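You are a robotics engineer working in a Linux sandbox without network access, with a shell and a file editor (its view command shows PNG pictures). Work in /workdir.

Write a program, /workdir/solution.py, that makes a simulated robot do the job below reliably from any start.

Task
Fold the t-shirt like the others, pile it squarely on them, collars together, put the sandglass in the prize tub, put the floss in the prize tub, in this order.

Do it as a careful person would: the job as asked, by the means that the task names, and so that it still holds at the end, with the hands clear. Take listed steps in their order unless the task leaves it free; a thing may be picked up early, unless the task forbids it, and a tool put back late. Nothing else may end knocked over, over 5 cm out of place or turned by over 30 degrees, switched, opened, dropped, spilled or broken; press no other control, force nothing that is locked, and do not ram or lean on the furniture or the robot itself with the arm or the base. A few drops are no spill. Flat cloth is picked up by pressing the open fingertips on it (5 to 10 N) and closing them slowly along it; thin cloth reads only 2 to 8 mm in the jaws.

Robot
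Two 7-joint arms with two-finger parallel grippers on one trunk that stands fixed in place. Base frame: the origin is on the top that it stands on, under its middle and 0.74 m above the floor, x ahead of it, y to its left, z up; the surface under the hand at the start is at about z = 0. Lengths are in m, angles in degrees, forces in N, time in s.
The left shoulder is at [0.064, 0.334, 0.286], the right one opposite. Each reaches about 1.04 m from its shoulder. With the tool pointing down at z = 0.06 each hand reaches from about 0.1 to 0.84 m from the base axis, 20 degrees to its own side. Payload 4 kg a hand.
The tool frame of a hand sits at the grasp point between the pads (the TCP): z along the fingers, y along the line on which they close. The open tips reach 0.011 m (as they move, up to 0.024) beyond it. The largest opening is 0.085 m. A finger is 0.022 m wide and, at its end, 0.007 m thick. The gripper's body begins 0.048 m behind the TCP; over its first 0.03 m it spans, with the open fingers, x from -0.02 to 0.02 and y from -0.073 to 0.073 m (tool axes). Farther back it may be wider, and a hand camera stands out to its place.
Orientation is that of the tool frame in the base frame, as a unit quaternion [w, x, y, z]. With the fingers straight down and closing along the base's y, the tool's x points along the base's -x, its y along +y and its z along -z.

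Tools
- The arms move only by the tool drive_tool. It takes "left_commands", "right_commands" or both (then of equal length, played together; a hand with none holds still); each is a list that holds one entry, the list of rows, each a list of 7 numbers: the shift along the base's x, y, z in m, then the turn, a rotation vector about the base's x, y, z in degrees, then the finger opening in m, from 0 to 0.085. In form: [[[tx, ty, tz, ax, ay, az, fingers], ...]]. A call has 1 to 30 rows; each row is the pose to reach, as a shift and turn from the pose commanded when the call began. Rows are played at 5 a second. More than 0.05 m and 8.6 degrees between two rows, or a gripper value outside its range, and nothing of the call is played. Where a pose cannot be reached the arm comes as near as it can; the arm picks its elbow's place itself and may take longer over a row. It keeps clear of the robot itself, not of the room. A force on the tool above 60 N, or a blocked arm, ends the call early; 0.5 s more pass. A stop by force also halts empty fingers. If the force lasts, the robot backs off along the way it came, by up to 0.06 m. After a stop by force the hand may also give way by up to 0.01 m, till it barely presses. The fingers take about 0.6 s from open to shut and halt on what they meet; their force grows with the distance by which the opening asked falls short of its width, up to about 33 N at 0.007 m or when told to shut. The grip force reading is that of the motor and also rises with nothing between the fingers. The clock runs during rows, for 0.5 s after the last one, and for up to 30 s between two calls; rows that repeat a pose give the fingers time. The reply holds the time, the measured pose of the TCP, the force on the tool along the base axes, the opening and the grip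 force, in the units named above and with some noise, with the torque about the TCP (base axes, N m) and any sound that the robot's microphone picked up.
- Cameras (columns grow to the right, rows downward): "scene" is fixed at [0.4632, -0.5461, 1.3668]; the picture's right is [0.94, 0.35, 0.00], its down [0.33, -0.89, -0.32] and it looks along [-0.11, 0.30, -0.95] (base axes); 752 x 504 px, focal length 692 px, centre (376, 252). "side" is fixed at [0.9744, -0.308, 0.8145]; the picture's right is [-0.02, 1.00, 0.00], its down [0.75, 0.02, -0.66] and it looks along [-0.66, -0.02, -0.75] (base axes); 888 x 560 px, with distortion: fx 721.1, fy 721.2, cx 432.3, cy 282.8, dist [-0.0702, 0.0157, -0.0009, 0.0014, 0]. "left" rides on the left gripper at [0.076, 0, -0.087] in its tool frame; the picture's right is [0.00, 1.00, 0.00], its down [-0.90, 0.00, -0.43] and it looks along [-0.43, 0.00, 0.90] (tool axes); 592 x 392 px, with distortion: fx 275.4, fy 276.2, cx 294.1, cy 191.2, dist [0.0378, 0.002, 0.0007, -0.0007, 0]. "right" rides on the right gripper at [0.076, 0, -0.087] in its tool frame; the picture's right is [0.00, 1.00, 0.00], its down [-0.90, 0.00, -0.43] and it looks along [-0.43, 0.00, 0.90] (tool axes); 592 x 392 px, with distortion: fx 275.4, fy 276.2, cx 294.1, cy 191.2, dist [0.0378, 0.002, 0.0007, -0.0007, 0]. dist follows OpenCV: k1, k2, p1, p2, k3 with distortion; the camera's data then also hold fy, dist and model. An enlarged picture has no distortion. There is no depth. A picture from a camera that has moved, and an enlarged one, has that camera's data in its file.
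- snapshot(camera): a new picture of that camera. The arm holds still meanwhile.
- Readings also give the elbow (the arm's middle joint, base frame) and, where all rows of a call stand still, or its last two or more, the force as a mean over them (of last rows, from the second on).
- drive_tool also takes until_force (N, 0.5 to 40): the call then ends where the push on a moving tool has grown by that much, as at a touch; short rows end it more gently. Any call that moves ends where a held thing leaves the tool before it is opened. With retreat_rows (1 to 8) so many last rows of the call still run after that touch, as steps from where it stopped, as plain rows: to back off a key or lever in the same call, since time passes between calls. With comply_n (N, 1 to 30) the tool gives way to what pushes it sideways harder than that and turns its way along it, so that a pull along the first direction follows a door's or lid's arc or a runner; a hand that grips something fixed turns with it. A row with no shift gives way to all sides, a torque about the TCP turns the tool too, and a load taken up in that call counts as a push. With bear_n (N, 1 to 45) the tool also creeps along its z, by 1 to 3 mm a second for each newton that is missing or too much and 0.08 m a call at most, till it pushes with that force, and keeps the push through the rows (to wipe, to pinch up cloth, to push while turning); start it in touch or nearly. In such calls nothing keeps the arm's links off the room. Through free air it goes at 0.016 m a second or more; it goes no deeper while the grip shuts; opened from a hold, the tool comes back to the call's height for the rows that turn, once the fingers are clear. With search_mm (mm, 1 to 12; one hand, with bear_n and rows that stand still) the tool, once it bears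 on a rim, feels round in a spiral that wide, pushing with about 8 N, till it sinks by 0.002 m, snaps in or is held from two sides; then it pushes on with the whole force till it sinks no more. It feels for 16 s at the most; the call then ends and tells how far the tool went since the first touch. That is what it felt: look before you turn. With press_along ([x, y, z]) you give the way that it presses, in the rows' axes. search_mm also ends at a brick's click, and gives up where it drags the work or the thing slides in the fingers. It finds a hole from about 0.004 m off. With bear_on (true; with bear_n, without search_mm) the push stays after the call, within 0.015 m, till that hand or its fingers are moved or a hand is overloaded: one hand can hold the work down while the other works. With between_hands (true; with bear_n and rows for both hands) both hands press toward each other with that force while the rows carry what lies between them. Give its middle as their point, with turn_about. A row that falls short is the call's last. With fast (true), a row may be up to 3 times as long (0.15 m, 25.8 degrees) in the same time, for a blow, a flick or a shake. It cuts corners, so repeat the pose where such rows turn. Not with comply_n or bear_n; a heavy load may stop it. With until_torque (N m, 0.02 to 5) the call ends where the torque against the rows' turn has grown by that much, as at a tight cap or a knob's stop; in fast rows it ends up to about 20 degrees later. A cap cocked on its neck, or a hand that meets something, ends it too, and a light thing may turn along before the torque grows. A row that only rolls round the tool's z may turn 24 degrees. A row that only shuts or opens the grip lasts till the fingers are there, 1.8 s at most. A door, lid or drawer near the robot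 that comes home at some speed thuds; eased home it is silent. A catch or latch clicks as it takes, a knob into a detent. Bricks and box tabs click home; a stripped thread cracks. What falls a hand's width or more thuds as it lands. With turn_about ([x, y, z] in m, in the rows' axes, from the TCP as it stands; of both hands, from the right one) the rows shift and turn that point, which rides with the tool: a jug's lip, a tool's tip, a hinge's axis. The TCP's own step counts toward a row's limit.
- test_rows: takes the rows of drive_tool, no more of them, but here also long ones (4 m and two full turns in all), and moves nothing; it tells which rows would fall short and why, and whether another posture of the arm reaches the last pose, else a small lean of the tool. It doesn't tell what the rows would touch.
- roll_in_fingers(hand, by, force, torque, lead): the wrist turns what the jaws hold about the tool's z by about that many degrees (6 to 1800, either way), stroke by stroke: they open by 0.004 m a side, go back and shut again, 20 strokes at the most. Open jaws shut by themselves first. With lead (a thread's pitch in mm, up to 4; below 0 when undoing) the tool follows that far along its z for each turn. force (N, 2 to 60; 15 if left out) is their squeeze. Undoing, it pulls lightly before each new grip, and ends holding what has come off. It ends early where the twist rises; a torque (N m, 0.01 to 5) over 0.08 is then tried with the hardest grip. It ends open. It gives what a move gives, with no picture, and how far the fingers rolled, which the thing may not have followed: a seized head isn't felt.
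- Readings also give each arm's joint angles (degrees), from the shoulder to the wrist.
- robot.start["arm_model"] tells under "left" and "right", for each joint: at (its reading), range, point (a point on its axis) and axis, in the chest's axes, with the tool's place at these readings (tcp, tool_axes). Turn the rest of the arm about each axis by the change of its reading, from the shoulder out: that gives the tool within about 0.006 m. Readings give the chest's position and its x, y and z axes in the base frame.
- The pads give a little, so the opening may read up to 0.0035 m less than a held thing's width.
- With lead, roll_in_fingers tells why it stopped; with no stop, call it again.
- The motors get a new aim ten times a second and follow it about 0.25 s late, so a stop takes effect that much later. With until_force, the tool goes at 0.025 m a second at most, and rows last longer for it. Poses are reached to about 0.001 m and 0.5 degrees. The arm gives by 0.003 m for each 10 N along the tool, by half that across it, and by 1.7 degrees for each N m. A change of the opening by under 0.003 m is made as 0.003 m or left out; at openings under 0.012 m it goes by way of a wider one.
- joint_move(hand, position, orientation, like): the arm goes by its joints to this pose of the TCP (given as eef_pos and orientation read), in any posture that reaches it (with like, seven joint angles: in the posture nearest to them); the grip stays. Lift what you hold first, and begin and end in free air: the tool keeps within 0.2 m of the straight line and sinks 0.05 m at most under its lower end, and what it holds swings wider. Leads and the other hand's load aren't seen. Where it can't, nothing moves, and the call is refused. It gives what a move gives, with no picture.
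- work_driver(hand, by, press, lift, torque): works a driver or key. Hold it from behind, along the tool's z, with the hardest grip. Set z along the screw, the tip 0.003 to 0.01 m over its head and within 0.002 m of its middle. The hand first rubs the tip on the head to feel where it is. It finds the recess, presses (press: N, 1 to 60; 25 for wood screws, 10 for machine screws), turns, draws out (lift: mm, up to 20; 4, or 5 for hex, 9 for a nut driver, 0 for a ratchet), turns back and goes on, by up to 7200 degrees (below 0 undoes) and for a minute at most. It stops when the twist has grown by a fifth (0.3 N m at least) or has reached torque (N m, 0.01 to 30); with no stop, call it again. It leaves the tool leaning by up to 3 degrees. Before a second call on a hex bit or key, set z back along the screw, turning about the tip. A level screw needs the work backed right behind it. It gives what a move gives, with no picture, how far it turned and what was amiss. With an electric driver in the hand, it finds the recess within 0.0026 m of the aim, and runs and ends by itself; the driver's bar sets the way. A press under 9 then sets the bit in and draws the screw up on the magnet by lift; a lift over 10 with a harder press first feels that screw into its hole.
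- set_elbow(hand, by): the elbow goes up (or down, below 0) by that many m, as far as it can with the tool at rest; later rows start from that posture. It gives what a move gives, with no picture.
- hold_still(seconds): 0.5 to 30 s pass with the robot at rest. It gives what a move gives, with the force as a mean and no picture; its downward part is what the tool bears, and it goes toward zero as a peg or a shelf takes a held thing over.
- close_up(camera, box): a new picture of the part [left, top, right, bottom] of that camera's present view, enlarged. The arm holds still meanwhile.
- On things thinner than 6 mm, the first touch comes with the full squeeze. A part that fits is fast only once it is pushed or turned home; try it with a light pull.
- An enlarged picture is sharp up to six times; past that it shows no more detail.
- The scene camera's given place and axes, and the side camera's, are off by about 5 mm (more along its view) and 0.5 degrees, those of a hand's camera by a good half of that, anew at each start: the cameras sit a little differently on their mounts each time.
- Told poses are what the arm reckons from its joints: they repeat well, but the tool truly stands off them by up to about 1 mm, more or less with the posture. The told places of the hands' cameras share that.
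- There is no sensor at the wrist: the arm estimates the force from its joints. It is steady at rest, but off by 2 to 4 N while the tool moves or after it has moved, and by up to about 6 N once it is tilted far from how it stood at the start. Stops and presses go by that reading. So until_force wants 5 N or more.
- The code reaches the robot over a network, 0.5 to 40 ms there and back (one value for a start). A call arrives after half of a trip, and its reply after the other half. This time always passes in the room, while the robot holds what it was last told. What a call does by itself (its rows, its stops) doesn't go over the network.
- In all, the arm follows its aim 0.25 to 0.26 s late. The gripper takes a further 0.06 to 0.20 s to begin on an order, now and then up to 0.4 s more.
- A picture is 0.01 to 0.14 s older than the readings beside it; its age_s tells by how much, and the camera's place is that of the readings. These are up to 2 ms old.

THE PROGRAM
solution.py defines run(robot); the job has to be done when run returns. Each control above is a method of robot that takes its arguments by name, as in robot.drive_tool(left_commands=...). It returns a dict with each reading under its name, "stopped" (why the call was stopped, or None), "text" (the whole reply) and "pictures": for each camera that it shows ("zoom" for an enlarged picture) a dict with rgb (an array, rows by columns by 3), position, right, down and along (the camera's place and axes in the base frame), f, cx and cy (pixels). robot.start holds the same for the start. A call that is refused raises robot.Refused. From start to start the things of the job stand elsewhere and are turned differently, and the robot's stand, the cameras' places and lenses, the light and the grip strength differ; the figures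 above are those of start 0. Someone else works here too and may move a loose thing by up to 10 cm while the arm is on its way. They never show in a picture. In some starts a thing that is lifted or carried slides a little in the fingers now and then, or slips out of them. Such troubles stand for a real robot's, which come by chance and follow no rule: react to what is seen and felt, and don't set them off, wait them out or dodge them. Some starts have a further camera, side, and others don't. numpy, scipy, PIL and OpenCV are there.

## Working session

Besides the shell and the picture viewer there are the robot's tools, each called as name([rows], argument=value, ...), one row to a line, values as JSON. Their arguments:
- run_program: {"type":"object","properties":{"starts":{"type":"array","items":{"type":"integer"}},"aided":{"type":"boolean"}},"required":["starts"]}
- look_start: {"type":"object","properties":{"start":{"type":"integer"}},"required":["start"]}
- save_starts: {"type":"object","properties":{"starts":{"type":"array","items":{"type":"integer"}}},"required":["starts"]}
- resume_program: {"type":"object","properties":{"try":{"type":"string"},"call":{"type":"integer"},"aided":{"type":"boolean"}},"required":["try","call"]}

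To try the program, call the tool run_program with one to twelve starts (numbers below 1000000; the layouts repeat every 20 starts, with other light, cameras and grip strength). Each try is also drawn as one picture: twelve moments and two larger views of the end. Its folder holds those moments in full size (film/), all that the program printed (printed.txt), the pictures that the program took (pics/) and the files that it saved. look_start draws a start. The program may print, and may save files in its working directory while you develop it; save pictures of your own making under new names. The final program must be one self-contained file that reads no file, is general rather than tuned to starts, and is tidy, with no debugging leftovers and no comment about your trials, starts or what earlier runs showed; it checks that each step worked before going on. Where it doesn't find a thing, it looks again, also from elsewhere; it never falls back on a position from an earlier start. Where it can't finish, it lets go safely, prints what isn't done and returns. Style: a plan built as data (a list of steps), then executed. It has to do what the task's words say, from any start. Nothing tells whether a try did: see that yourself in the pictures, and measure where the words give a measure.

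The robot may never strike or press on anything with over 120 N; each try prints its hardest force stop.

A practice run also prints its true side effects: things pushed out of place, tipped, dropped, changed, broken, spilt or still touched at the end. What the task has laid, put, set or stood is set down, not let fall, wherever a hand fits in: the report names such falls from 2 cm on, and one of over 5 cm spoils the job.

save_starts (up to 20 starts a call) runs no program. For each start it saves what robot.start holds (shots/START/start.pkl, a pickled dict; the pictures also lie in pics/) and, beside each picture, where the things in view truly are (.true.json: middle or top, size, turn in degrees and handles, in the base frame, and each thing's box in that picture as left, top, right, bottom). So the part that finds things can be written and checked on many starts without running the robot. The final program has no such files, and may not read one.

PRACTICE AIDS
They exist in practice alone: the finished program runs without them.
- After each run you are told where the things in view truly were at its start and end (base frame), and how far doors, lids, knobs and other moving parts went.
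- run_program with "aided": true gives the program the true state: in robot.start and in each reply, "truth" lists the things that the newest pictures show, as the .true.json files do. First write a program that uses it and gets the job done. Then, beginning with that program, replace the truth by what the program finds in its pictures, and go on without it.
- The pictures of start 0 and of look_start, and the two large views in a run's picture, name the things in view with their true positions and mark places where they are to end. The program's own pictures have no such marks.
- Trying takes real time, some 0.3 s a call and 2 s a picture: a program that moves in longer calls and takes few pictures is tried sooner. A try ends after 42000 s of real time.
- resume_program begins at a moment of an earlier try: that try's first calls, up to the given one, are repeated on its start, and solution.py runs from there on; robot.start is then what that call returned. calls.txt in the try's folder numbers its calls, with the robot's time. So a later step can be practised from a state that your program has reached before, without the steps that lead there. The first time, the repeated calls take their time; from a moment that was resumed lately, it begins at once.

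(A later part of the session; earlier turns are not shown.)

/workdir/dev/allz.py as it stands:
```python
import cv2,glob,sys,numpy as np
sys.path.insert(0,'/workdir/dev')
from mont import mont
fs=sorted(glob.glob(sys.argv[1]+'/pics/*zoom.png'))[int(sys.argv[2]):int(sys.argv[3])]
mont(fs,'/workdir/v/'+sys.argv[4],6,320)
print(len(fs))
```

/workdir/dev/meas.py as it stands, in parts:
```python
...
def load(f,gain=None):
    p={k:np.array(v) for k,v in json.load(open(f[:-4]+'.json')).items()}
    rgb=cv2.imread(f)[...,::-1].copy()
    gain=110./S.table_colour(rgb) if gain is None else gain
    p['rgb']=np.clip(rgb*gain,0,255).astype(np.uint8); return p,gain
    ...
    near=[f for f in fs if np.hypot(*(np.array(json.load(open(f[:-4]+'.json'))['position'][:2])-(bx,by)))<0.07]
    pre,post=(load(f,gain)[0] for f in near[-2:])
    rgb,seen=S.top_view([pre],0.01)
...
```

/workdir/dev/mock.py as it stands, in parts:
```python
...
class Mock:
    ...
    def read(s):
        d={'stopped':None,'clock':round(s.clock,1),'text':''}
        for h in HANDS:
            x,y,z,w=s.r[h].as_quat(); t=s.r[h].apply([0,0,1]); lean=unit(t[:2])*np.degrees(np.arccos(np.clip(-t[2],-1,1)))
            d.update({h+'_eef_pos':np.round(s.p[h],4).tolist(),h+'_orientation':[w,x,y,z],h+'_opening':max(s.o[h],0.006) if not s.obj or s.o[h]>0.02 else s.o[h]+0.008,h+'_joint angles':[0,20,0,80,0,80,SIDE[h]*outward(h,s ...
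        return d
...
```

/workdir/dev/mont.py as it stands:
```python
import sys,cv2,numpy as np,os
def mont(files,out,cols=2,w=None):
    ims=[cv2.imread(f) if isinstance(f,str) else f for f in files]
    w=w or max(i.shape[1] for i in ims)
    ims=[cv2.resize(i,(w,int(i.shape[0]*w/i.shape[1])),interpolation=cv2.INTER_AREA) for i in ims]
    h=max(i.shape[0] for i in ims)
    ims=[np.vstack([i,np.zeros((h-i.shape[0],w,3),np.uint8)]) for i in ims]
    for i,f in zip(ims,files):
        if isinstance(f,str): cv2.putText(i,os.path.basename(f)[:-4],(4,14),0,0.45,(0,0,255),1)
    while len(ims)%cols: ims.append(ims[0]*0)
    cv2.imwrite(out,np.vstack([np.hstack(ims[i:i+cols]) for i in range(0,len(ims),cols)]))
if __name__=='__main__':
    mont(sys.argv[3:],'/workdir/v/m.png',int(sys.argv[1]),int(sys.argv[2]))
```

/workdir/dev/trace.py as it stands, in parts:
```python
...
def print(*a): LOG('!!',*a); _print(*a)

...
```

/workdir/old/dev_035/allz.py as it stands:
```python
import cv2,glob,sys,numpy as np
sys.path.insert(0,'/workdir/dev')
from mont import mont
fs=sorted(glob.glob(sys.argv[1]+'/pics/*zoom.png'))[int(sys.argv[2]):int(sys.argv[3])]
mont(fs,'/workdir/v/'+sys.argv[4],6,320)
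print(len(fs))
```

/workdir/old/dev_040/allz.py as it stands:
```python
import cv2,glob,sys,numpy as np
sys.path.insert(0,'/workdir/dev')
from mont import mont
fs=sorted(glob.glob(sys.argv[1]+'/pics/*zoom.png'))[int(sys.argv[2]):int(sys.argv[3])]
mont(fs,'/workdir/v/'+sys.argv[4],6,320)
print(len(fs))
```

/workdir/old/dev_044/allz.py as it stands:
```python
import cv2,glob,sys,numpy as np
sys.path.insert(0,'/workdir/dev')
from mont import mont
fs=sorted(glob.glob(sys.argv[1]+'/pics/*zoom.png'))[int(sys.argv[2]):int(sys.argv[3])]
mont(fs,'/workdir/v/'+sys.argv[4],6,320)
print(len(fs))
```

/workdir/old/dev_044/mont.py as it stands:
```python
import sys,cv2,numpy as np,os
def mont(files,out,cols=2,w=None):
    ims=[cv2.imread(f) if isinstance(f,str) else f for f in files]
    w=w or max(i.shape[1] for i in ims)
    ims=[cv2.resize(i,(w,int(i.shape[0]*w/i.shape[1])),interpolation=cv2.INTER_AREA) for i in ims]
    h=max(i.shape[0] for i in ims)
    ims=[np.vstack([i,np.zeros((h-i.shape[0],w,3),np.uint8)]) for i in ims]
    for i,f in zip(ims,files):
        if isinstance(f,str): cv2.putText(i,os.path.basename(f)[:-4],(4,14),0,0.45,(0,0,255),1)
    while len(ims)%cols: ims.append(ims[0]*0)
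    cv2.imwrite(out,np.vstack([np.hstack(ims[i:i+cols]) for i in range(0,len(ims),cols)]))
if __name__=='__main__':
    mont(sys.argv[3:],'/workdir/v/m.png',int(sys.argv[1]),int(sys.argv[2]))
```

run_program(starts=[302,304,305,307,308,310,311,314,315,316,317,318], aided=false)

```text
start 302: the program ran to its end; ended at 279 s after 201 calls; force stops 0; side effects: none; picture: runs/056_start302/film.png
truly, at the start (base frame, m): orange t-shirt middle [0.467, -0.079, 0.032], its own corners (two of the hem, then the upper outer ends) [[0.546, -0.075, 0.001], [0.474, -0.083, 0.001], [0.418, 0.019, 0.001], [0.522, -0.156, 0.001]], the middle of its top edge [0.383, -0.057, 0.005], 21% lying open; sandglass middle [0.577, -0.342, 0.041], turned 43.0 degrees; prize tub top [0.447, -0.36, 0.006], turned 78.0 degrees; floss middle [0.622, -0.3, 0.027], turned 43.0 degrees; prize tub middle [0.447, -0.36, 0.019], turned 78.0 degrees; white gift tray middle [0.602, -0.319, 0.006], turned 43.0 degrees
truly, at the end (base frame, m): orange t-shirt middle [0.518, 0.342, 0.065], its own corners (two of the hem, then the upper outer ends) [[0.434, 0.295, 0.063], [0.429, 0.353, 0.064], [0.517, 0.391, 0.06], [0.519, 0.313, 0.067]], the middle of its top edge [0.41, 0.334, 0.055], 26% lying open; sandglass middle [0.422, -0.38, 0.041], turned 78.0 degrees; prize tub top [0.447, -0.36, 0.006], turned 78.0 degrees; floss middle [0.457, -0.34, 0.027], turned 78.0 degrees; folded orange t-shirt middle [0.514, 0.339, 0.041], turned 102.0 degrees; prize tub middle [0.447, -0.36, 0.019], turned 78.0 degrees; folded orange t-shirt middle [0.515, 0.33, 0.02], turned 100.0 degrees; white pile board middle [0.527, 0.338, 0.005], turned 101.0 degrees; white gift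 tray middle [0.602, -0.319, 0.006], turned 43.0 degrees

start 304: the program ran to its end; ended at 316 s after 214 calls; force stops 0; side effects: none; picture: runs/056_start304/film.png
truly, at the start (base frame, m): orange t-shirt middle [0.423, -0.111, 0.032], its own corners (two of the hem, then the upper outer ends) [[0.344, -0.115, 0.001], [0.416, -0.107, 0.001], [0.472, -0.209, 0.001], [0.368, -0.034, 0.001]], the middle of its top edge [0.507, -0.133, 0.005], 20% lying open; sandglass middle [0.582, -0.39, 0.041], turned -132.0 degrees; prize tub top [0.38, -0.437, 0.006], turned 104.0 degrees; floss middle [0.541, -0.436, 0.027], turned -132.0 degrees; prize tub middle [0.38, -0.437, 0.019], turned 104.0 degrees; white gift tray middle [0.559, -0.415, 0.006], turned -132.0 degrees
truly, at the end (base frame, m): orange t-shirt middle [0.438, 0.324, 0.065], its own corners (two of the hem, then the upper outer ends) [[0.342, 0.312, 0.062], [0.361, 0.36, 0.061], [0.437, 0.364, 0.061], [0.432, 0.292, 0.06]], the middle of its top edge [0.335, 0.346, 0.053], 26% lying open; sandglass middle [0.353, -0.42, 0.041], turned 102.0 degrees; prize tub top [0.38, -0.437, 0.006], turned 104.0 degrees; floss middle [0.389, -0.458, 0.027], turned 104.0 degrees; folded orange t-shirt middle [0.424, 0.33, 0.041], turned 81.0 degrees; folded orange t-shirt middle [0.425, 0.331, 0.02], turned 78.0 degrees; white pile board middle [0.436, 0.323, 0.005], turned 79.0 degrees; prize tub middle [0.38, -0.437, 0.019], turned 104.0 degrees; white gift tray middle [0.559, -0.415, 0.006], turned -132.0 degrees

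start 305: the program ran to its end; ended at 322 s after 223 calls; force stops 0; side effects: none; picture: runs/056_start305/film.png
truly, at the start (base frame, m): orange t-shirt middle [0.37, -0.033, 0.035], its own corners (two of the hem, then the upper outer ends) [[0.363, -0.077, 0.001], [0.343, -0.027, 0.002], [0.361, 0.083, 0.001], [0.428, -0.073, 0.001]], the middle of its top edge [0.371, -0.003, 0.056], 18% lying open; sandglass middle [0.515, -0.373, 0.041], turned 57.0 degrees; prize tub top [0.368, -0.311, 0.006], turned 89.0 degrees; floss middle [0.548, -0.321, 0.027], turned 57.0 degrees; prize tub middle [0.368, -0.311, 0.019], turned 89.0 degrees; white gift tray middle [0.533, -0.345, 0.006], turned 57.0 degrees
truly, at the end (base frame, m): orange t-shirt middle [0.47, 0.417, 0.065], its own corners (two of the hem, then the upper outer ends) [[0.378, 0.413, 0.068], [0.379, 0.436, 0.064], [0.458, 0.472, 0.061], [0.467, 0.394, 0.06]], the middle of its top edge [0.358, 0.421, 0.072], 25% lying open; sandglass middle [0.352, -0.284, 0.041], turned 88.0 degrees; prize tub top [0.368, -0.311, 0.006], turned 89.0 degrees; floss middle [0.376, -0.331, 0.027], turned 89.0 degrees; folded orange t-shirt middle [0.472, 0.42, 0.041], turned 88.0 degrees; folded orange t-shirt middle [0.473, 0.419, 0.02], turned 85.0 degrees; white pile board middle [0.481, 0.416, 0.005], turned 87.0 degrees; white gift tray middle [0.533, -0.345, 0.006], turned 57.0 degrees; prize tub middle [0.368, -0.311, 0.019], turned 89.0 degrees

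start 307: the program ran to its end; ended at 328 s after 223 calls; force stops 0; side effects: none; picture: runs/056_start307/film.png
truly, at the start (base frame, m): orange t-shirt middle [0.42, -0.033, 0.035], its own corners (two of the hem, then the upper outer ends) [[0.413, -0.077, 0.001], [0.393, -0.027, 0.002], [0.411, 0.083, 0.001], [0.478, -0.073, 0.001]], the middle of its top edge [0.421, -0.003, 0.056], 18% lying open; sandglass middle [0.539, -0.237, 0.041], turned -90.0 degrees; prize tub top [0.397, -0.289, 0.006], turned 73.0 degrees; floss middle [0.538, -0.299, 0.027], turned -90.0 degrees; prize tub middle [0.397, -0.289, 0.019], turned 73.0 degrees; white gift tray middle [0.539, -0.271, 0.006], turned -90.0 degrees
truly, at the end (base frame, m): orange t-shirt middle [0.511, 0.397, 0.07], its own corners (two of the hem, then the upper outer ends) [[0.43, 0.4, 0.055], [0.459, 0.421, 0.055], [0.499, 0.426, 0.062], [0.522, 0.356, 0.072]], the middle of its top edge [0.398, 0.422, 0.053], 25% lying open; sandglass middle [0.372, -0.307, 0.041], turned -108.0 degrees; prize tub top [0.397, -0.289, 0.006], turned 73.0 degrees; floss middle [0.41, -0.271, 0.027], turned -107.0 degrees; folded orange t-shirt middle [0.499, 0.402, 0.041], turned 81.0 degrees; folded orange t-shirt middle [0.501, 0.403, 0.02], turned 78.0 degrees; white pile board middle [0.511, 0.396, 0.005], turned 79.0 degrees; prize tub middle [0.397, -0.289, 0.019], turned 73.0 degrees; white gift tray middle [0.539, -0.271, 0.006], turned -90.0 degrees
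truly, parts that move: locker six door turns from 0 (shut) to 88 (open) degrees: 0 at the start, 0 to 0 on the way, 0 at the end

start 308: the program ran to its end; ended at 409 s after 274 calls; force stops 0; side effects: none; picture: runs/056_start308/film.png
truly, at the start (base frame, m): orange t-shirt middle [0.473, -0.011, 0.032], its own corners (two of the hem, then the upper outer ends) [[0.394, -0.015, 0.001], [0.466, -0.007, 0.001], [0.522, -0.109, 0.001], [0.418, 0.066, 0.001]], the middle of its top edge [0.557, -0.033, 0.005], 20% lying open; sandglass middle [0.595, -0.368, 0.041], turned 50.0 degrees; prize tub top [0.437, -0.35, 0.006], turned 99.0 degrees; floss middle [0.635, -0.321, 0.027], turned 50.0 degrees; prize tub middle [0.437, -0.35, 0.019], turned 99.0 degrees; white gift tray middle [0.617, -0.342, 0.006], turned 50.0 degrees
truly, at the end (base frame, m): orange t-shirt middle [0.508, 0.399, 0.065], its own corners (two of the hem, then the upper outer ends) [[0.413, 0.377, 0.066], [0.417, 0.426, 0.065], [0.496, 0.444, 0.061], [0.49, 0.363, 0.06]], the middle of its top edge [0.402, 0.408, 0.055], 26% lying open; sandglass middle [0.416, -0.328, 0.041], turned -81.0 degrees; prize tub top [0.437, -0.35, 0.006], turned 99.0 degrees; floss middle [0.448, -0.369, 0.027], turned -81.0 degrees; folded orange t-shirt middle [0.497, 0.399, 0.041], turned 86.0 degrees; folded orange t-shirt middle [0.498, 0.399, 0.02], turned 84.0 degrees; prize tub middle [0.437, -0.35, 0.019], turned 99.0 degrees; white pile board middle [0.508, 0.394, 0.005], turned 84.0 degrees; white gift tray middle [0.617, -0.342, 0.006], turned 50.0 degrees

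start 310: the program ran to its end; ended at 320 s after 221 calls; force stops 0; side effects: none; picture: runs/056_start310/film.png
truly, at the start (base frame, m): orange t-shirt middle [0.47, -0.033, 0.035], its own corners (two of the hem, then the upper outer ends) [[0.463, -0.077, 0.001], [0.443, -0.027, 0.002], [0.461, 0.083, 0.001], [0.528, -0.073, 0.001]], the middle of its top edge [0.471, -0.003, 0.056], 18% lying open; sandglass middle [0.63, -0.298, 0.041], turned 146.0 degrees; prize tub top [0.425, -0.341, 0.006], turned 104.0 degrees; floss middle [0.579, -0.263, 0.027], turned 146.0 degrees; prize tub middle [0.425, -0.341, 0.019], turned 104.0 degrees; white gift tray middle [0.602, -0.279, 0.006], turned 146.0 degrees
truly, at the end (base frame, m): orange t-shirt middle [0.482, 0.369, 0.066], its own corners (two of the hem, then the upper outer ends) [[0.376, 0.394, 0.072], [0.418, 0.437, 0.064], [0.488, 0.412, 0.061], [0.495, 0.371, 0.079]], the middle of its top edge [0.383, 0.415, 0.066], 25% lying open; sandglass middle [0.416, -0.37, 0.041], turned 104.0 degrees; prize tub top [0.425, -0.341, 0.006], turned 104.0 degrees; floss middle [0.43, -0.32, 0.027], turned 104.0 degrees; folded orange t-shirt middle [0.475, 0.374, 0.041], turned 67.0 degrees; folded orange t-shirt middle [0.477, 0.365, 0.02], turned 64.0 degrees; prize tub middle [0.425, -0.341, 0.019], turned 104.0 degrees; white pile board middle [0.484, 0.365, 0.005], turned 65.0 degrees; white gift tray middle [0.602, -0.279, 0.006], turned 146.0 degrees
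truly, parts that move: locker six door turns from 0 (shut) to 88 (open) degrees: 0 at the start, 0 to 0 on the way, 0 at the end; lab mailer left inner wall turns from 90 (shut) to 0 (open) degrees: 0 at the start, 0 to 0 on the way, 0 at the end

start 311: the program ran to its end; ended at 343 s after 227 calls; force stops 0; side effects: none; picture: runs/056_start311/film.png
truly, at the start (base frame, m): orange t-shirt middle [0.47, 0.043, 0.035], its own corners (two of the hem, then the upper outer ends) [[0.477, 0.087, 0.001], [0.497, 0.037, 0.002], [0.479, -0.073, 0.001], [0.412, 0.083, 0.001]], the middle of its top edge [0.469, 0.013, 0.056], 19% lying open; sandglass middle [0.605, -0.257, 0.041], turned -84.0 degrees; prize tub top [0.463, -0.288, 0.006], turned 92.0 degrees; floss middle [0.612, -0.319, 0.027], turned -84.0 degrees; prize tub middle [0.463, -0.288, 0.019], turned 92.0 degrees; white gift tray middle [0.609, -0.291, 0.006], turned -84.0 degrees
truly, at the end (base frame, m): orange t-shirt middle [0.497, 0.419, 0.065], its own corners (two of the hem, then the upper outer ends) [[0.386, 0.411, 0.061], [0.409, 0.461, 0.068], [0.495, 0.451, 0.06], [0.496, 0.4, 0.066]], the middle of its top edge [0.394, 0.439, 0.06], 26% lying open; sandglass middle [0.442, -0.262, 0.041], turned -100.0 degrees; prize tub top [0.463, -0.288, 0.006], turned 92.0 degrees; floss middle [0.469, -0.31, 0.027], turned 92.0 degrees; folded orange t-shirt middle [0.486, 0.421, 0.041], turned 77.0 degrees; folded orange t-shirt middle [0.488, 0.42, 0.02], turned 74.0 degrees; white pile board middle [0.493, 0.416, 0.005], turned 75.0 degrees; prize tub middle [0.463, -0.288, 0.019], turned 92.0 degrees; white gift tray middle [0.609, -0.291, 0.006],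 turned -84.0 degrees

start 314: the program ran to its end; ended at 329 s after 235 calls; force stops 0; side effects: none; picture: runs/056_start314/film.png
truly, at the start (base frame, m): orange t-shirt middle [0.47, 0.017, 0.035], its own corners (two of the hem, then the upper outer ends) [[0.463, -0.027, 0.001], [0.443, 0.023, 0.002], [0.461, 0.133, 0.001], [0.528, -0.023, 0.001]], the middle of its top edge [0.471, 0.047, 0.056], 18% lying open; sandglass middle [0.607, -0.319, 0.041], turned -43.0 degrees; prize tub top [0.436, -0.283, 0.006], turned 89.0 degrees; floss middle [0.653, -0.361, 0.027], turned -43.0 degrees; prize tub middle [0.436, -0.283, 0.019], turned 89.0 degrees; white gift tray middle [0.632, -0.342, 0.006], turned -43.0 degrees
truly, at the end (base frame, m): orange t-shirt middle [0.519, 0.424, 0.063], its own corners (two of the hem, then the upper outer ends) [[0.456, 0.339, 0.064], [0.416, 0.392, 0.058], [0.516, 0.362, 0.062], [0.485, 0.459, 0.07]], the middle of its top edge [0.427, 0.36, 0.055], 28% lying open; sandglass middle [0.423, -0.26, 0.041], turned 83.0 degrees; prize tub top [0.438, -0.283, 0.006], turned 90.0 degrees; floss middle [0.447, -0.305, 0.015], turned -1.0 degrees; folded orange t-shirt middle [0.503, 0.415, 0.041], turned 120.0 degrees; folded orange t-shirt middle [0.508, 0.416, 0.02], turned 117.0 degrees; prize tub middle [0.438, -0.283, 0.019], turned 90.0 degrees; white pile board middle [0.517, 0.418, 0.005], turned 119.0 degrees; white gift tray middle [0.632, -0.342, 0.006], turned -43.0 degrees
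put the floss in the prize tub: the floss slipped from the fingers

start 315: the program ran to its end; ended at 310 s after 210 calls; force stops 0; side effects: none; picture: runs/056_start315/film.png
truly, at the start (base frame, m): orange t-shirt middle [0.473, -0.011, 0.032], its own corners (two of the hem, then the upper outer ends) [[0.394, -0.015, 0.001], [0.466, -0.007, 0.001], [0.522, -0.109, 0.001], [0.418, 0.066, 0.001]], the middle of its top edge [0.557, -0.033, 0.005], 20% lying open; sandglass middle [0.574, -0.329, 0.041], turned 83.0 degrees; prize tub top [0.448, -0.286, 0.006], turned 86.0 degrees; floss middle [0.582, -0.267, 0.027], turned 83.0 degrees; prize tub middle [0.448, -0.286, 0.019], turned 86.0 degrees; white gift tray middle [0.578, -0.295, 0.006], turned 83.0 degrees
truly, at the end (base frame, m): orange t-shirt middle [0.534, 0.418, 0.065], its own corners (two of the hem, then the upper outer ends) [[0.442, 0.375, 0.062], [0.436, 0.419, 0.059], [0.494, 0.408, 0.071], [0.541, 0.398, 0.066]], the middle of its top edge [0.425, 0.404, 0.059], 26% lying open; sandglass middle [0.431, -0.311, 0.041], turned 87.0 degrees; prize tub top [0.448, -0.286, 0.006], turned 86.0 degrees; floss middle [0.461, -0.267, 0.027], turned 86.0 degrees; folded orange t-shirt middle [0.527, 0.423, 0.041], turned 99.0 degrees; folded orange t-shirt middle [0.527, 0.414, 0.02], turned 97.0 degrees; prize tub middle [0.448, -0.286, 0.019], turned 86.0 degrees; white pile board middle [0.538, 0.42, 0.005], turned 98.0 degrees; white gift tray middle [0.578, -0.295, 0.006], turned 83.0 degrees
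truly, parts that move: locker six door turns from 0 (shut) to 88 (open) degrees: 0 at the start, 0 to 0 on the way, 0 at the end

start 316: the program ran to its end; ended at 363 s after 229 calls; force stops 0; side effects: none; picture: runs/056_start316/film.png
truly, at the start (base frame, m): orange t-shirt middle [0.423, -0.011, 0.032], its own corners (two of the hem, then the upper outer ends) [[0.344, -0.015, 0.001], [0.416, -0.007, 0.001], [0.472, -0.109, 0.001], [0.368, 0.066, 0.001]], the middle of its top edge [0.507, -0.033, 0.005], 20% lying open; sandglass middle [0.585, -0.325, 0.041], turned -98.0 degrees; prize tub top [0.405, -0.319, 0.006], turned 55.0 degrees; floss middle [0.575, -0.386, 0.027], turned -98.0 degrees; prize tub middle [0.405, -0.319, 0.019], turned 55.0 degrees; white gift tray middle [0.58, -0.358, 0.006], turned -98.0 degrees
truly, at the end (base frame, m): orange t-shirt middle [0.418, 0.379, 0.065], its own corners (two of the hem, then the upper outer ends) [[0.313, 0.359, 0.06], [0.329, 0.392, 0.064], [0.42, 0.392, 0.057], [0.413, 0.317, 0.062]], the middle of its top edge [0.309, 0.388, 0.057], 26% lying open; sandglass middle [0.379, -0.332, 0.041], turned -135.0 degrees; prize tub top [0.405, -0.319, 0.006], turned 55.0 degrees; floss middle [0.425, -0.308, 0.027], turned -125.0 degrees; folded orange t-shirt middle [0.409, 0.383, 0.041], turned 87.0 degrees; folded orange t-shirt middle [0.411, 0.383, 0.02], turned 84.0 degrees; white pile board middle [0.422, 0.379, 0.005], turned 85.0 degrees; prize tub middle [0.405, -0.319, 0.019], turned 55.0 degrees; white gift tray middle [0.58, -0.358, 0.006], turned -98.0 degrees

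start 317: the program ran to its end; ended at 548 s after 352 calls; force stops 1, the hardest at 60 N; side effects: none; picture: runs/056_start317/film.png
truly, at the start (base frame, m): orange t-shirt middle [0.47, 0.067, 0.035], its own corners (two of the hem, then the upper outer ends) [[0.463, 0.023, 0.001], [0.443, 0.073, 0.002], [0.461, 0.183, 0.001], [0.528, 0.027, 0.001]], the middle of its top edge [0.471, 0.097, 0.056], 18% lying open; sandglass middle [0.609, -0.221, 0.041], turned 104.0 degrees; prize tub top [0.435, -0.248, 0.006], turned 74.0 degrees; floss middle [0.594, -0.161, 0.027], turned 104.0 degrees; prize tub middle [0.435, -0.248, 0.019], turned 74.0 degrees; white gift tray middle [0.601, -0.188, 0.006], turned 104.0 degrees
truly, at the end (base frame, m): orange t-shirt middle [0.501, 0.511, 0.065], its own corners (two of the hem, then the upper outer ends) [[0.412, 0.452, 0.062], [0.405, 0.518, 0.071], [0.477, 0.527, 0.061], [0.513, 0.471, 0.06]], the middle of its top edge [0.398, 0.481, 0.066], 26% lying open; sandglass middle [0.411, -0.264, 0.041], turned -106.0 degrees; prize tub top [0.435, -0.248, 0.006], turned 74.0 degrees; floss middle [0.447, -0.23, 0.027], turned 75.0 degrees; folded orange t-shirt middle [0.486, 0.512, 0.041], turned 107.0 degrees; prize tub middle [0.435, -0.248, 0.019], turned 74.0 degrees; folded orange t-shirt middle [0.488, 0.505, 0.02], turned 104.0 degrees; white pile board middle [0.498, 0.512, 0.005], turned 105.0 degrees; white gift tray middle [0.601, -0.188, 0.006], turned 104.0 degrees
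truly, parts that move: locker six door turns from 0 (shut) to 88 (open) degrees: 0 at the start, 0 to 0 on the way, 0 at the end; lab mailer left inner wall turns from 90 (shut) to 0 (open) degrees: 0 at the start, 0 to 0 on the way, 0 at the end

start 318: the program ran to its end; ended at 339 s after 234 calls; force stops 0; side effects: none; picture: runs/056_start318/film.png
truly, at the start (base frame, m): orange t-shirt middle [0.47, 0.043, 0.035], its own corners (two of the hem, then the upper outer ends) [[0.477, 0.087, 0.001], [0.497, 0.037, 0.002], [0.479, -0.073, 0.001], [0.412, 0.083, 0.001]], the middle of its top edge [0.469, 0.013, 0.056], 19% lying open; sandglass middle [0.583, -0.316, 0.041], turned 19.0 degrees; prize tub top [0.451, -0.251, 0.006], turned 79.0 degrees; floss middle [0.641, -0.296, 0.027], turned 19.0 degrees; prize tub middle [0.451, -0.251, 0.019], turned 79.0 degrees; white gift tray middle [0.615, -0.305, 0.006], turned 19.0 degrees
truly, at the end (base frame, m): orange t-shirt middle [0.49, 0.48, 0.063], its own corners (two of the hem, then the upper outer ends) [[0.392, 0.434, 0.062], [0.38, 0.49, 0.063], [0.487, 0.472, 0.061], [0.49, 0.502, 0.062]], the middle of its top edge [0.388, 0.464, 0.065], 27% lying open; sandglass middle [0.438, -0.223, 0.041], turned 78.0 degrees; prize tub top [0.451, -0.251, 0.006], turned 79.0 degrees; floss middle [0.455, -0.272, 0.027], turned 78.0 degrees; folded orange t-shirt middle [0.483, 0.482, 0.041], turned 98.0 degrees; folded orange t-shirt middle [0.483, 0.474, 0.02], turned 95.0 degrees; prize tub middle [0.451, -0.251, 0.019], turned 79.0 degrees; white pile board middle [0.493, 0.479, 0.005], turned 95.0 degrees; white gift tray middle [0.615, -0.305, 0.006], turned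 19.0 degrees
truly, parts that move: locker six door turns from 0 (shut) to 88 (open) degrees: 0 at the start, 0 to 0 on the way, 0 at the end
```

```bash
cd /workdir; python3 - <<'EOF'
p='dev/meas.py'; s=open(p).read()
s=s.replace("    pre,post=(load(f,gain)[0] for f in near[-2:])","""    k=len(near)-1
    while fs.index(near[k])-fs.index(near[k-1])==1: k-=1
    print('   strokes',len(near)-k-1)
    pre,post=(load(f,gain)[0] for f in (near[k-1],near[-1]))""")
open(p,'w').write(s)
EOF
python3 dev/meas.py 056 302:0.514,0.339,102,0.527,0.338 304:0.424,0.33,81,0.436,0.323 305:0.472,0.42,88,0.481,0.416 307:0.499,0.402,81,0.511,0.396 308:0.497,0.399,86,0.508,0.394 310:0.475,0.374,67,0.484,0.365 311:0.486,0.421,77,0.493,0.416 314:0.503,0.415,120,0.517,0.418 315:0.527,0.423,99,0.538,0.42 316:0.409,0.383,87,0.422,0.379 317:0.486,0.512,107,0.498,0.512 318:0.483,0.482,98,0.493,0.479; grep -vE "^[0-9]+ [0-9.]+ s [a-z_]+$" runs/056_start317/calls.txt | head
```

```text
   strokes 7
   pile before, from board middle: a -0.114 0.110 b -0.091 0.094 true after [-0.013  0.004]
302 board 0.250 0.220 True bias [0.001 0.002] beyond pile edges (mm): collar 4 fold -6 right -1 left 1
   strokes 7
   pile before, from board middle: a -0.112 0.109 b -0.088 0.093 true after [-0.013  0.005]
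304 board 0.250 0.220 True bias [ 0.002 -0.003] beyond pile edges (mm): collar -6 fold -0 right 3 left -0
   strokes 7
   pile before, from board middle: a -0.113 0.110 b -0.090 0.093 true after [-0.009  0.004]
305 board 0.250 0.220 True bias [-0.     0.003] beyond pile edges (mm): collar 15 fold -8 right 5 left -7
   strokes 7
   pile before, from board middle: a -0.112 0.109 b -0.088 0.094 true after [-0.013  0.004]
307 board 0.250 0.220 True bias [0.001 0.002] beyond pile edges (mm): collar -2 fold -5 right 2 left 1
   strokes 7
   pile before, from board middle: a -0.111 0.109 b -0.088 0.094 true after [-0.011  0.004]
308 board 0.250 0.220 True bias [ 0.001 -0.   ] beyond pile edges (mm): collar -2 fold -3 right -5 left -5
   strokes 7
   pile before, from board middle: a -0.111 0.108 b -0.087 0.093 true after [-0.012  0.005]
310 board 0.250 0.220 True bias [-0.     0.001] beyond pile edges (mm): collar -0 fold -8 right 1 left -4
   strokes 7
   pile before, from board middle: a -0.113 0.110 b -0.090 0.094 true after [-0.008  0.003]
311 board 0.250 0.220 True bias [ 0.004 -0.   ] beyond pile edges (mm): collar -2 fold 0 right -4 left -3
   strokes 7
   pile before, from board middle: a -0.112 0.109 b -0.090 0.092 true after [-0.014  0.004]
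314 board 0.250 0.220 True bias [0.002 0.002] beyond pile edges (mm): collar -7 fold 6 right 2 left 3
   strokes 6
   pile before, from board middle: a -0.111 0.110 b -0.089 0.093 true after [-0.01   0.005]
315 board 0.250 0.220 True bias [-0.    -0.001] beyond pile edges (mm): collar -0 fold -6 right 7 left -5
   strokes 7
   pile before, from board middle: a -0.112 0.109 b -0.090 0.093 true after [-0.013  0.003]
316 board 0.250 0.220 True bias [0.003 0.001] beyond pile edges (mm): collar -1 fold -4 right 1 left -8
   strokes 7
   pile before, from board middle: a -0.111 0.109 b -0.089 0.093 true after [-0.011  0.004]
317 board 0.250 0.220 True bias [0.001 0.001] beyond pile edges (mm): collar -7 fold 1 right 3 left -8
   strokes 7
   pile before, from board middle: a -0.112 0.109 b -0.088 0.094 true after [-0.009  0.004]
318 board 0.250 0.220 True bias [ 0.003 -0.002] beyond pile edges (mm): collar -2 fold -8 right 5 left -3
```

View /workdir/v/m.png

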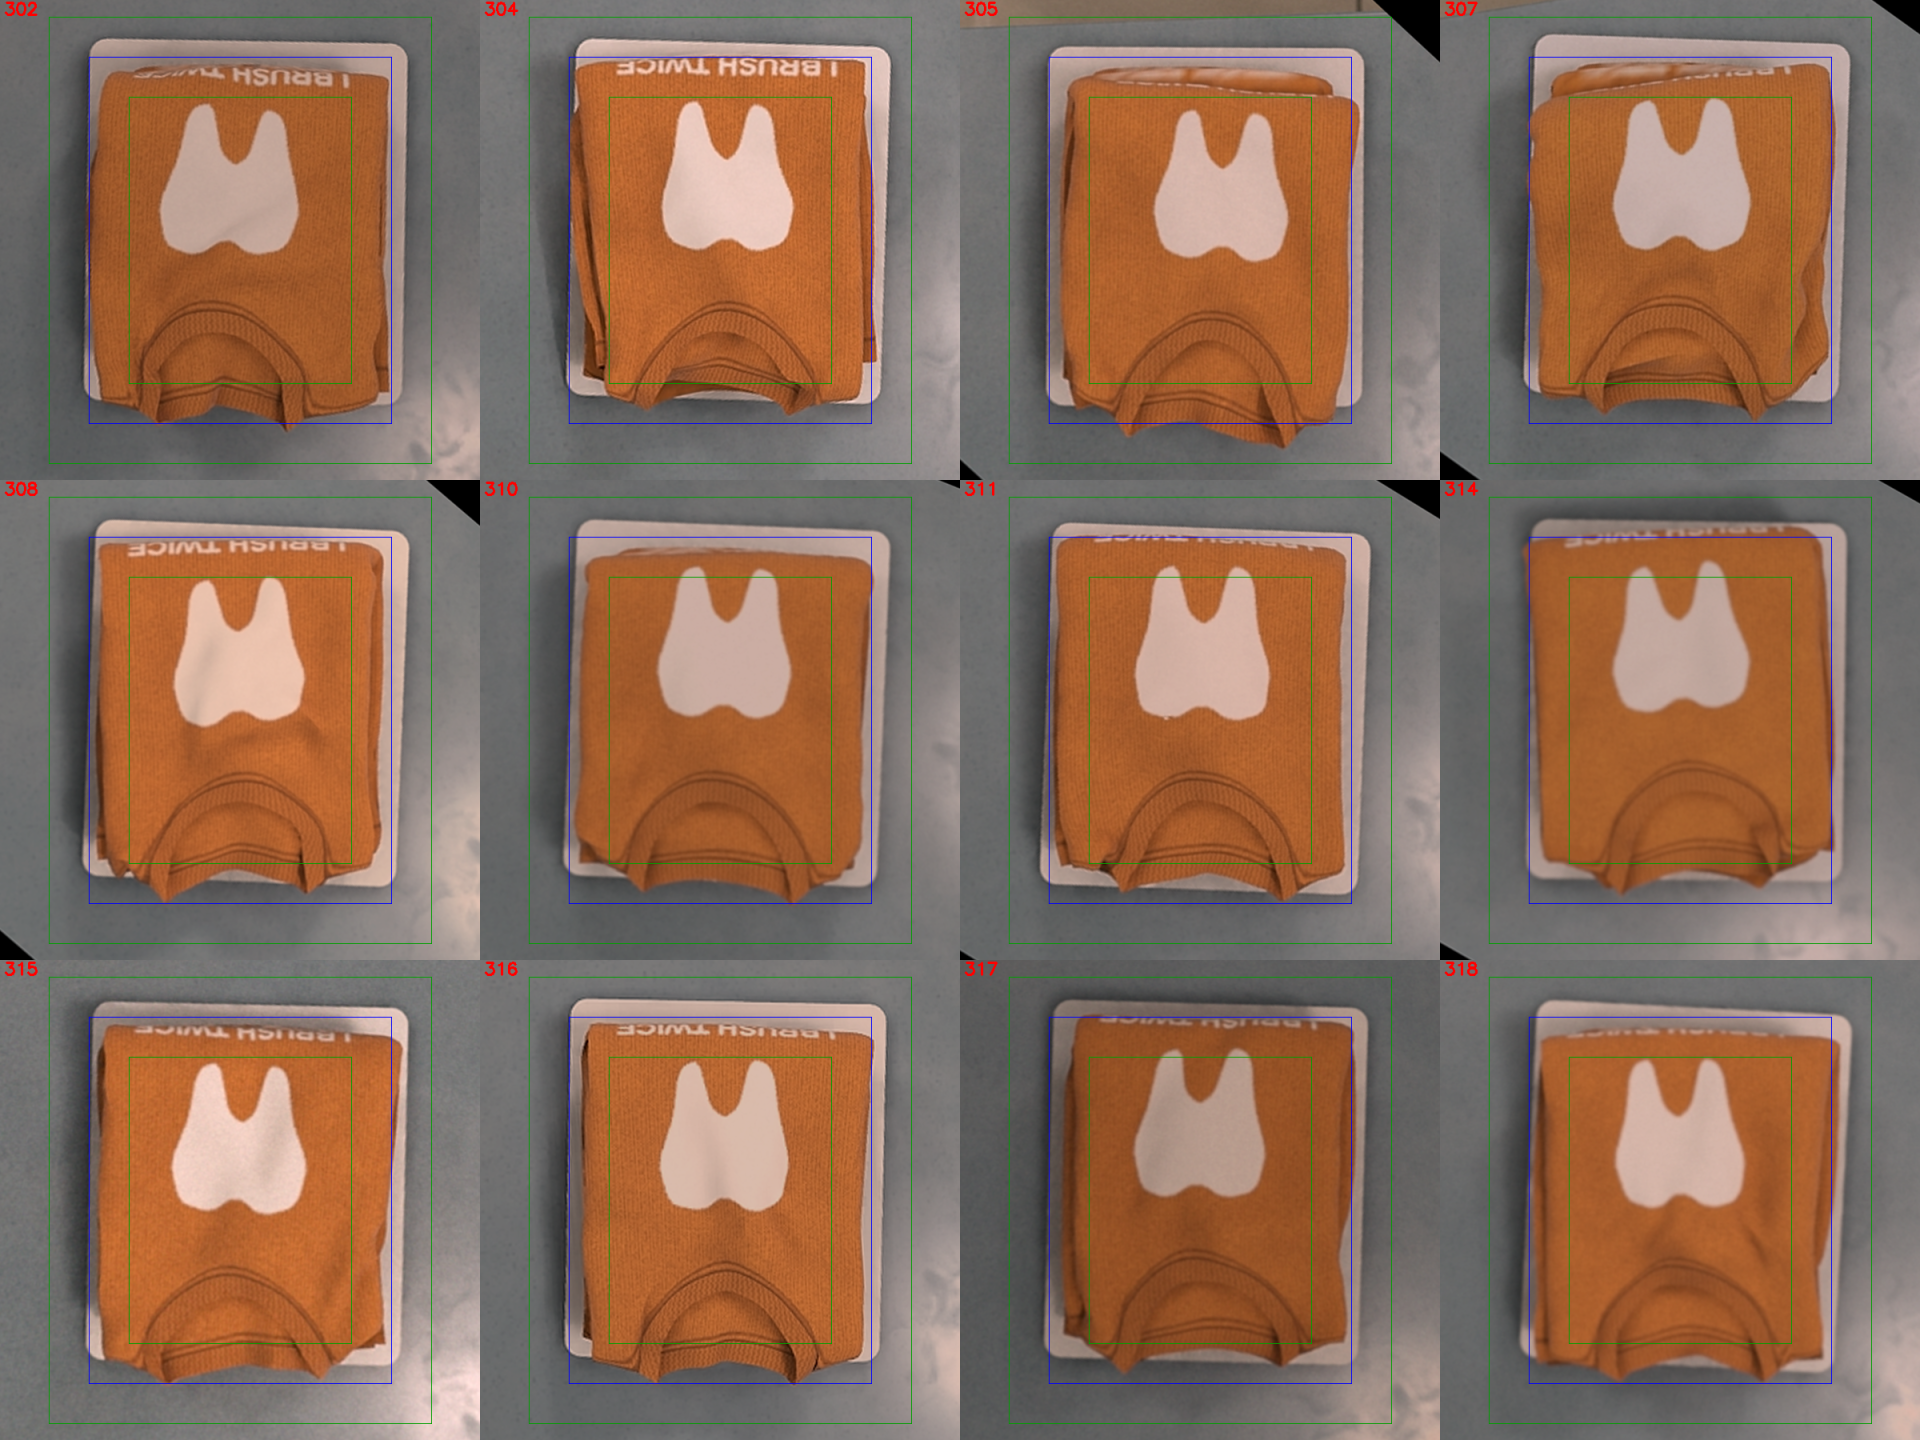

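View /workdir/runs/056_start317/film.png

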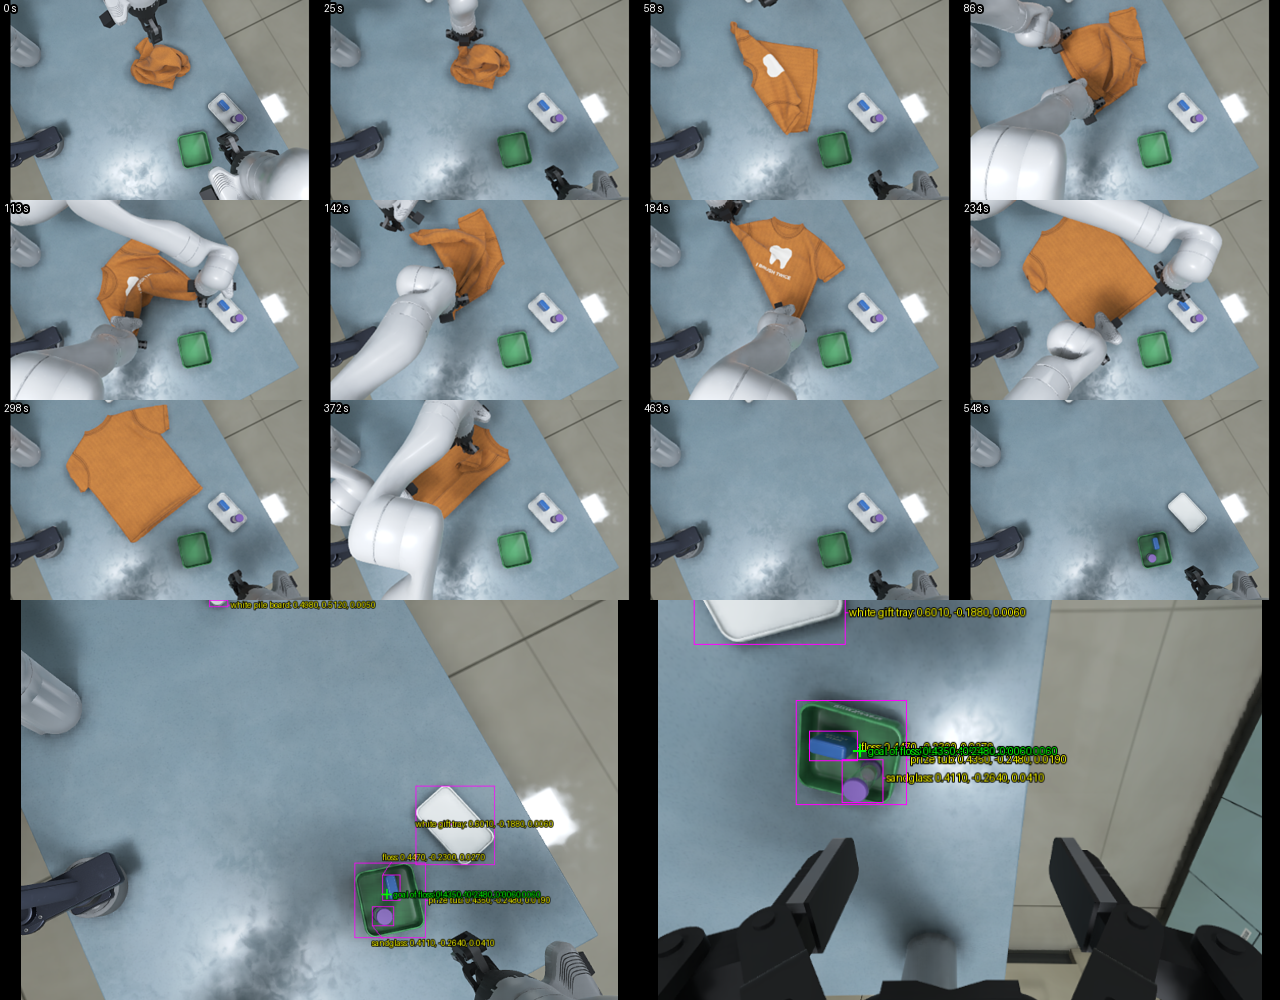

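```bash
cd /workdir; python3 - <<'EOF'
L=[l.split() for l in open('runs/056_start317/calls.txt')]
t0=0;out=''
for l in L:
    if not l[0].isdigit(): print(l); continue
    t=float(l[1]); n=l[3]
    if n=='close_up': out+=f' [{l[0]} pic @{t}]\n'
    elif n=='test_rows': out+=' t'
    else: out+=f' {n[0]}{l[0]}:{t-t0:.1f}'
    t0=t
print(out)
EOF
ls runs/056_start317 runs/056_start317/film; python3 dev/allz.py runs/056_start317 0 36 m.png
```

```text
 t d2:3.7 [3 pic @3.8]
 [4 pic @3.9]
 t d6:2.1 [7 pic @6.4]
 t d9:1.3 s10:1.8 d11:5.3 d12:0.7 t d14:2.4 [15 pic @18.2]
 t d17:2.0 t d19:1.0 d20:2.2 d21:6.5 d22:1.4 t d24:1.7 [25 pic @35.0]
 t d27:2.5 t d29:1.2 d30:3.2 d31:6.7 d32:1.7 t d34:2.3 [35 pic @54.3]
 t d37:2.4 t d39:1.1 d40:2.3 d41:5.9 d42:1.7 t d44:2.9 [45 pic @74.5]
 t d47:2.6 t d49:1.4 d50:2.4 d51:8.2 d52:0.9 d53:2.5 t d55:1.8 [56 pic @99.1]
 t d58:1.9 t d60:1.2 d61:7.2 d62:6.3 d63:1.6 t d65:2.2 [66 pic @122.9]
 t d68:3.1 t d70:1.2 d71:2.9 d72:6.0 d73:1.8 t d75:2.4 [76 pic @144.4]
 t d78:2.9 s79:1.8 t d81:1.0 d82:2.1 d83:7.6 d84:2.2 d85:1.4 t d87:1.8 [88 pic @169.4]
 t d90:2.4 t d92:1.8 d93:2.3 d94:6.8 d95:1.7 t d97:2.9 [98 pic @189.0]
 t d100:2.6 s101:1.3 t d103:1.3 d104:3.0 d105:6.8 d106:1.8 t d108:2.3 [109 pic @212.5]
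 t d111:2.7 t d113:1.1 d114:1.9 d115:9.2 d116:2.2 t d118:3.2 [119 pic @237.0]
 t d121:3.0 [122 pic @240.3]
 t d124:2.5 t t t d128:3.3 t d130:3.2 t t t d134:3.3 t d136:3.2 t t t d140:3.3 t d142:3.2 t t t d146:3.2 t d148:2.9 t d150:1.2 d151:1.9 d152:7.2 d153:2.2 t d155:2.4 [156 pic @285.6]
 t d158:3.0 [159 pic @288.8]
 t d161:2.8 s162:1.5 t t t d166:3.2 t d168:3.2 t t t d172:3.2 t d174:3.2 t t t d178:3.2 t d180:3.2 t t t d184:3.2 t d186:3.0 t d188:1.1 d189:2.0 d190:6.0 d191:2.4 t d193:1.9 [194 pic @334.3]
 t d196:2.9 t t d199:1.7 d200:2.4 d201:7.6 d202:2.4 t d204:3.3 [205 pic @356.4]
 t d207:2.1 [208 pic @359.0]
 t d210:3.4 t d212:1.7 d213:2.4 d214:1.9 d215:2.9 t d217:1.5 j218:4.0 t d220:1.3 [221 pic @378.8]
 t d223:2.7 t d225:1.2 d226:1.9 d227:2.1 d228:2.8 t d230:2.0 [231 pic @392.1]
 t d233:2.4 [234 pic @394.9]
 t d236:5.2 s237:1.7 t d239:1.3 d240:2.0 d241:3.6 d242:2.0 t d244:2.8 s245:2.4 [246 pic @416.3]
 t d248:2.4 s249:1.8 [250 pic @420.6]
 t d252:3.4 s253:1.5 t d255:1.0 d256:2.1 d257:3.3 d258:7.3 d259:3.2 t d261:3.6 j262:3.7 t d264:1.0 [265 pic @450.9]
 t d267:2.0 d268:3.0 t d270:1.3 [271 pic @457.4]
 t d273:1.2 d274:3.1 t d276:1.3 [277 pic @463.2]
 t d279:1.2 d280:2.9 t d282:1.4 [283 pic @468.9]
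 t d285:1.2 d286:3.1 t d288:1.5 [289 pic @475.0]
 t d291:1.3 d292:3.0 t d294:1.4 [295 pic @480.9]
 t d297:1.2 d298:3.0 t d300:1.4 [301 pic @486.6]
 t d303:1.3 d304:3.1 t d306:1.4 [307 pic @492.6]
 t d309:1.4 [310 pic @494.3]
 t d312:2.1 [313 pic @496.7]
 t d315:1.6 s316:2.3 [317 pic @500.8]
 d318:1.3 d319:2.5 d320:1.3 d321:1.9 d322:5.0 [323 pic @512.9]
 d324:4.8 d325:1.3 t d327:2.2 [328 pic @521.2]
 t d330:1.0 [331 pic @522.5]
 t d333:1.3 [334 pic @524.3]
 t d336:2.0 s337:2.2 [338 pic @528.7]
 d339:1.4 d340:2.3 d341:1.3 d342:1.1 d343:2.5 [344 pic @537.3]
 d345:4.9 d346:1.5 t d348:2.2 [349 pic @545.9]
 t d351:1.5
runs/056_start317:
calls.txt
film
film.png
pics
printed.txt
solution.py

runs/056_start317/film:
00_0s.png
01_25s.png
02_58s.png
03_86s.png
04_113s.png
05_142s.png
06_184s.png
07_234s.png
08_298s.png
09_372s.png
10_463s.png
11_548s.png
36
```

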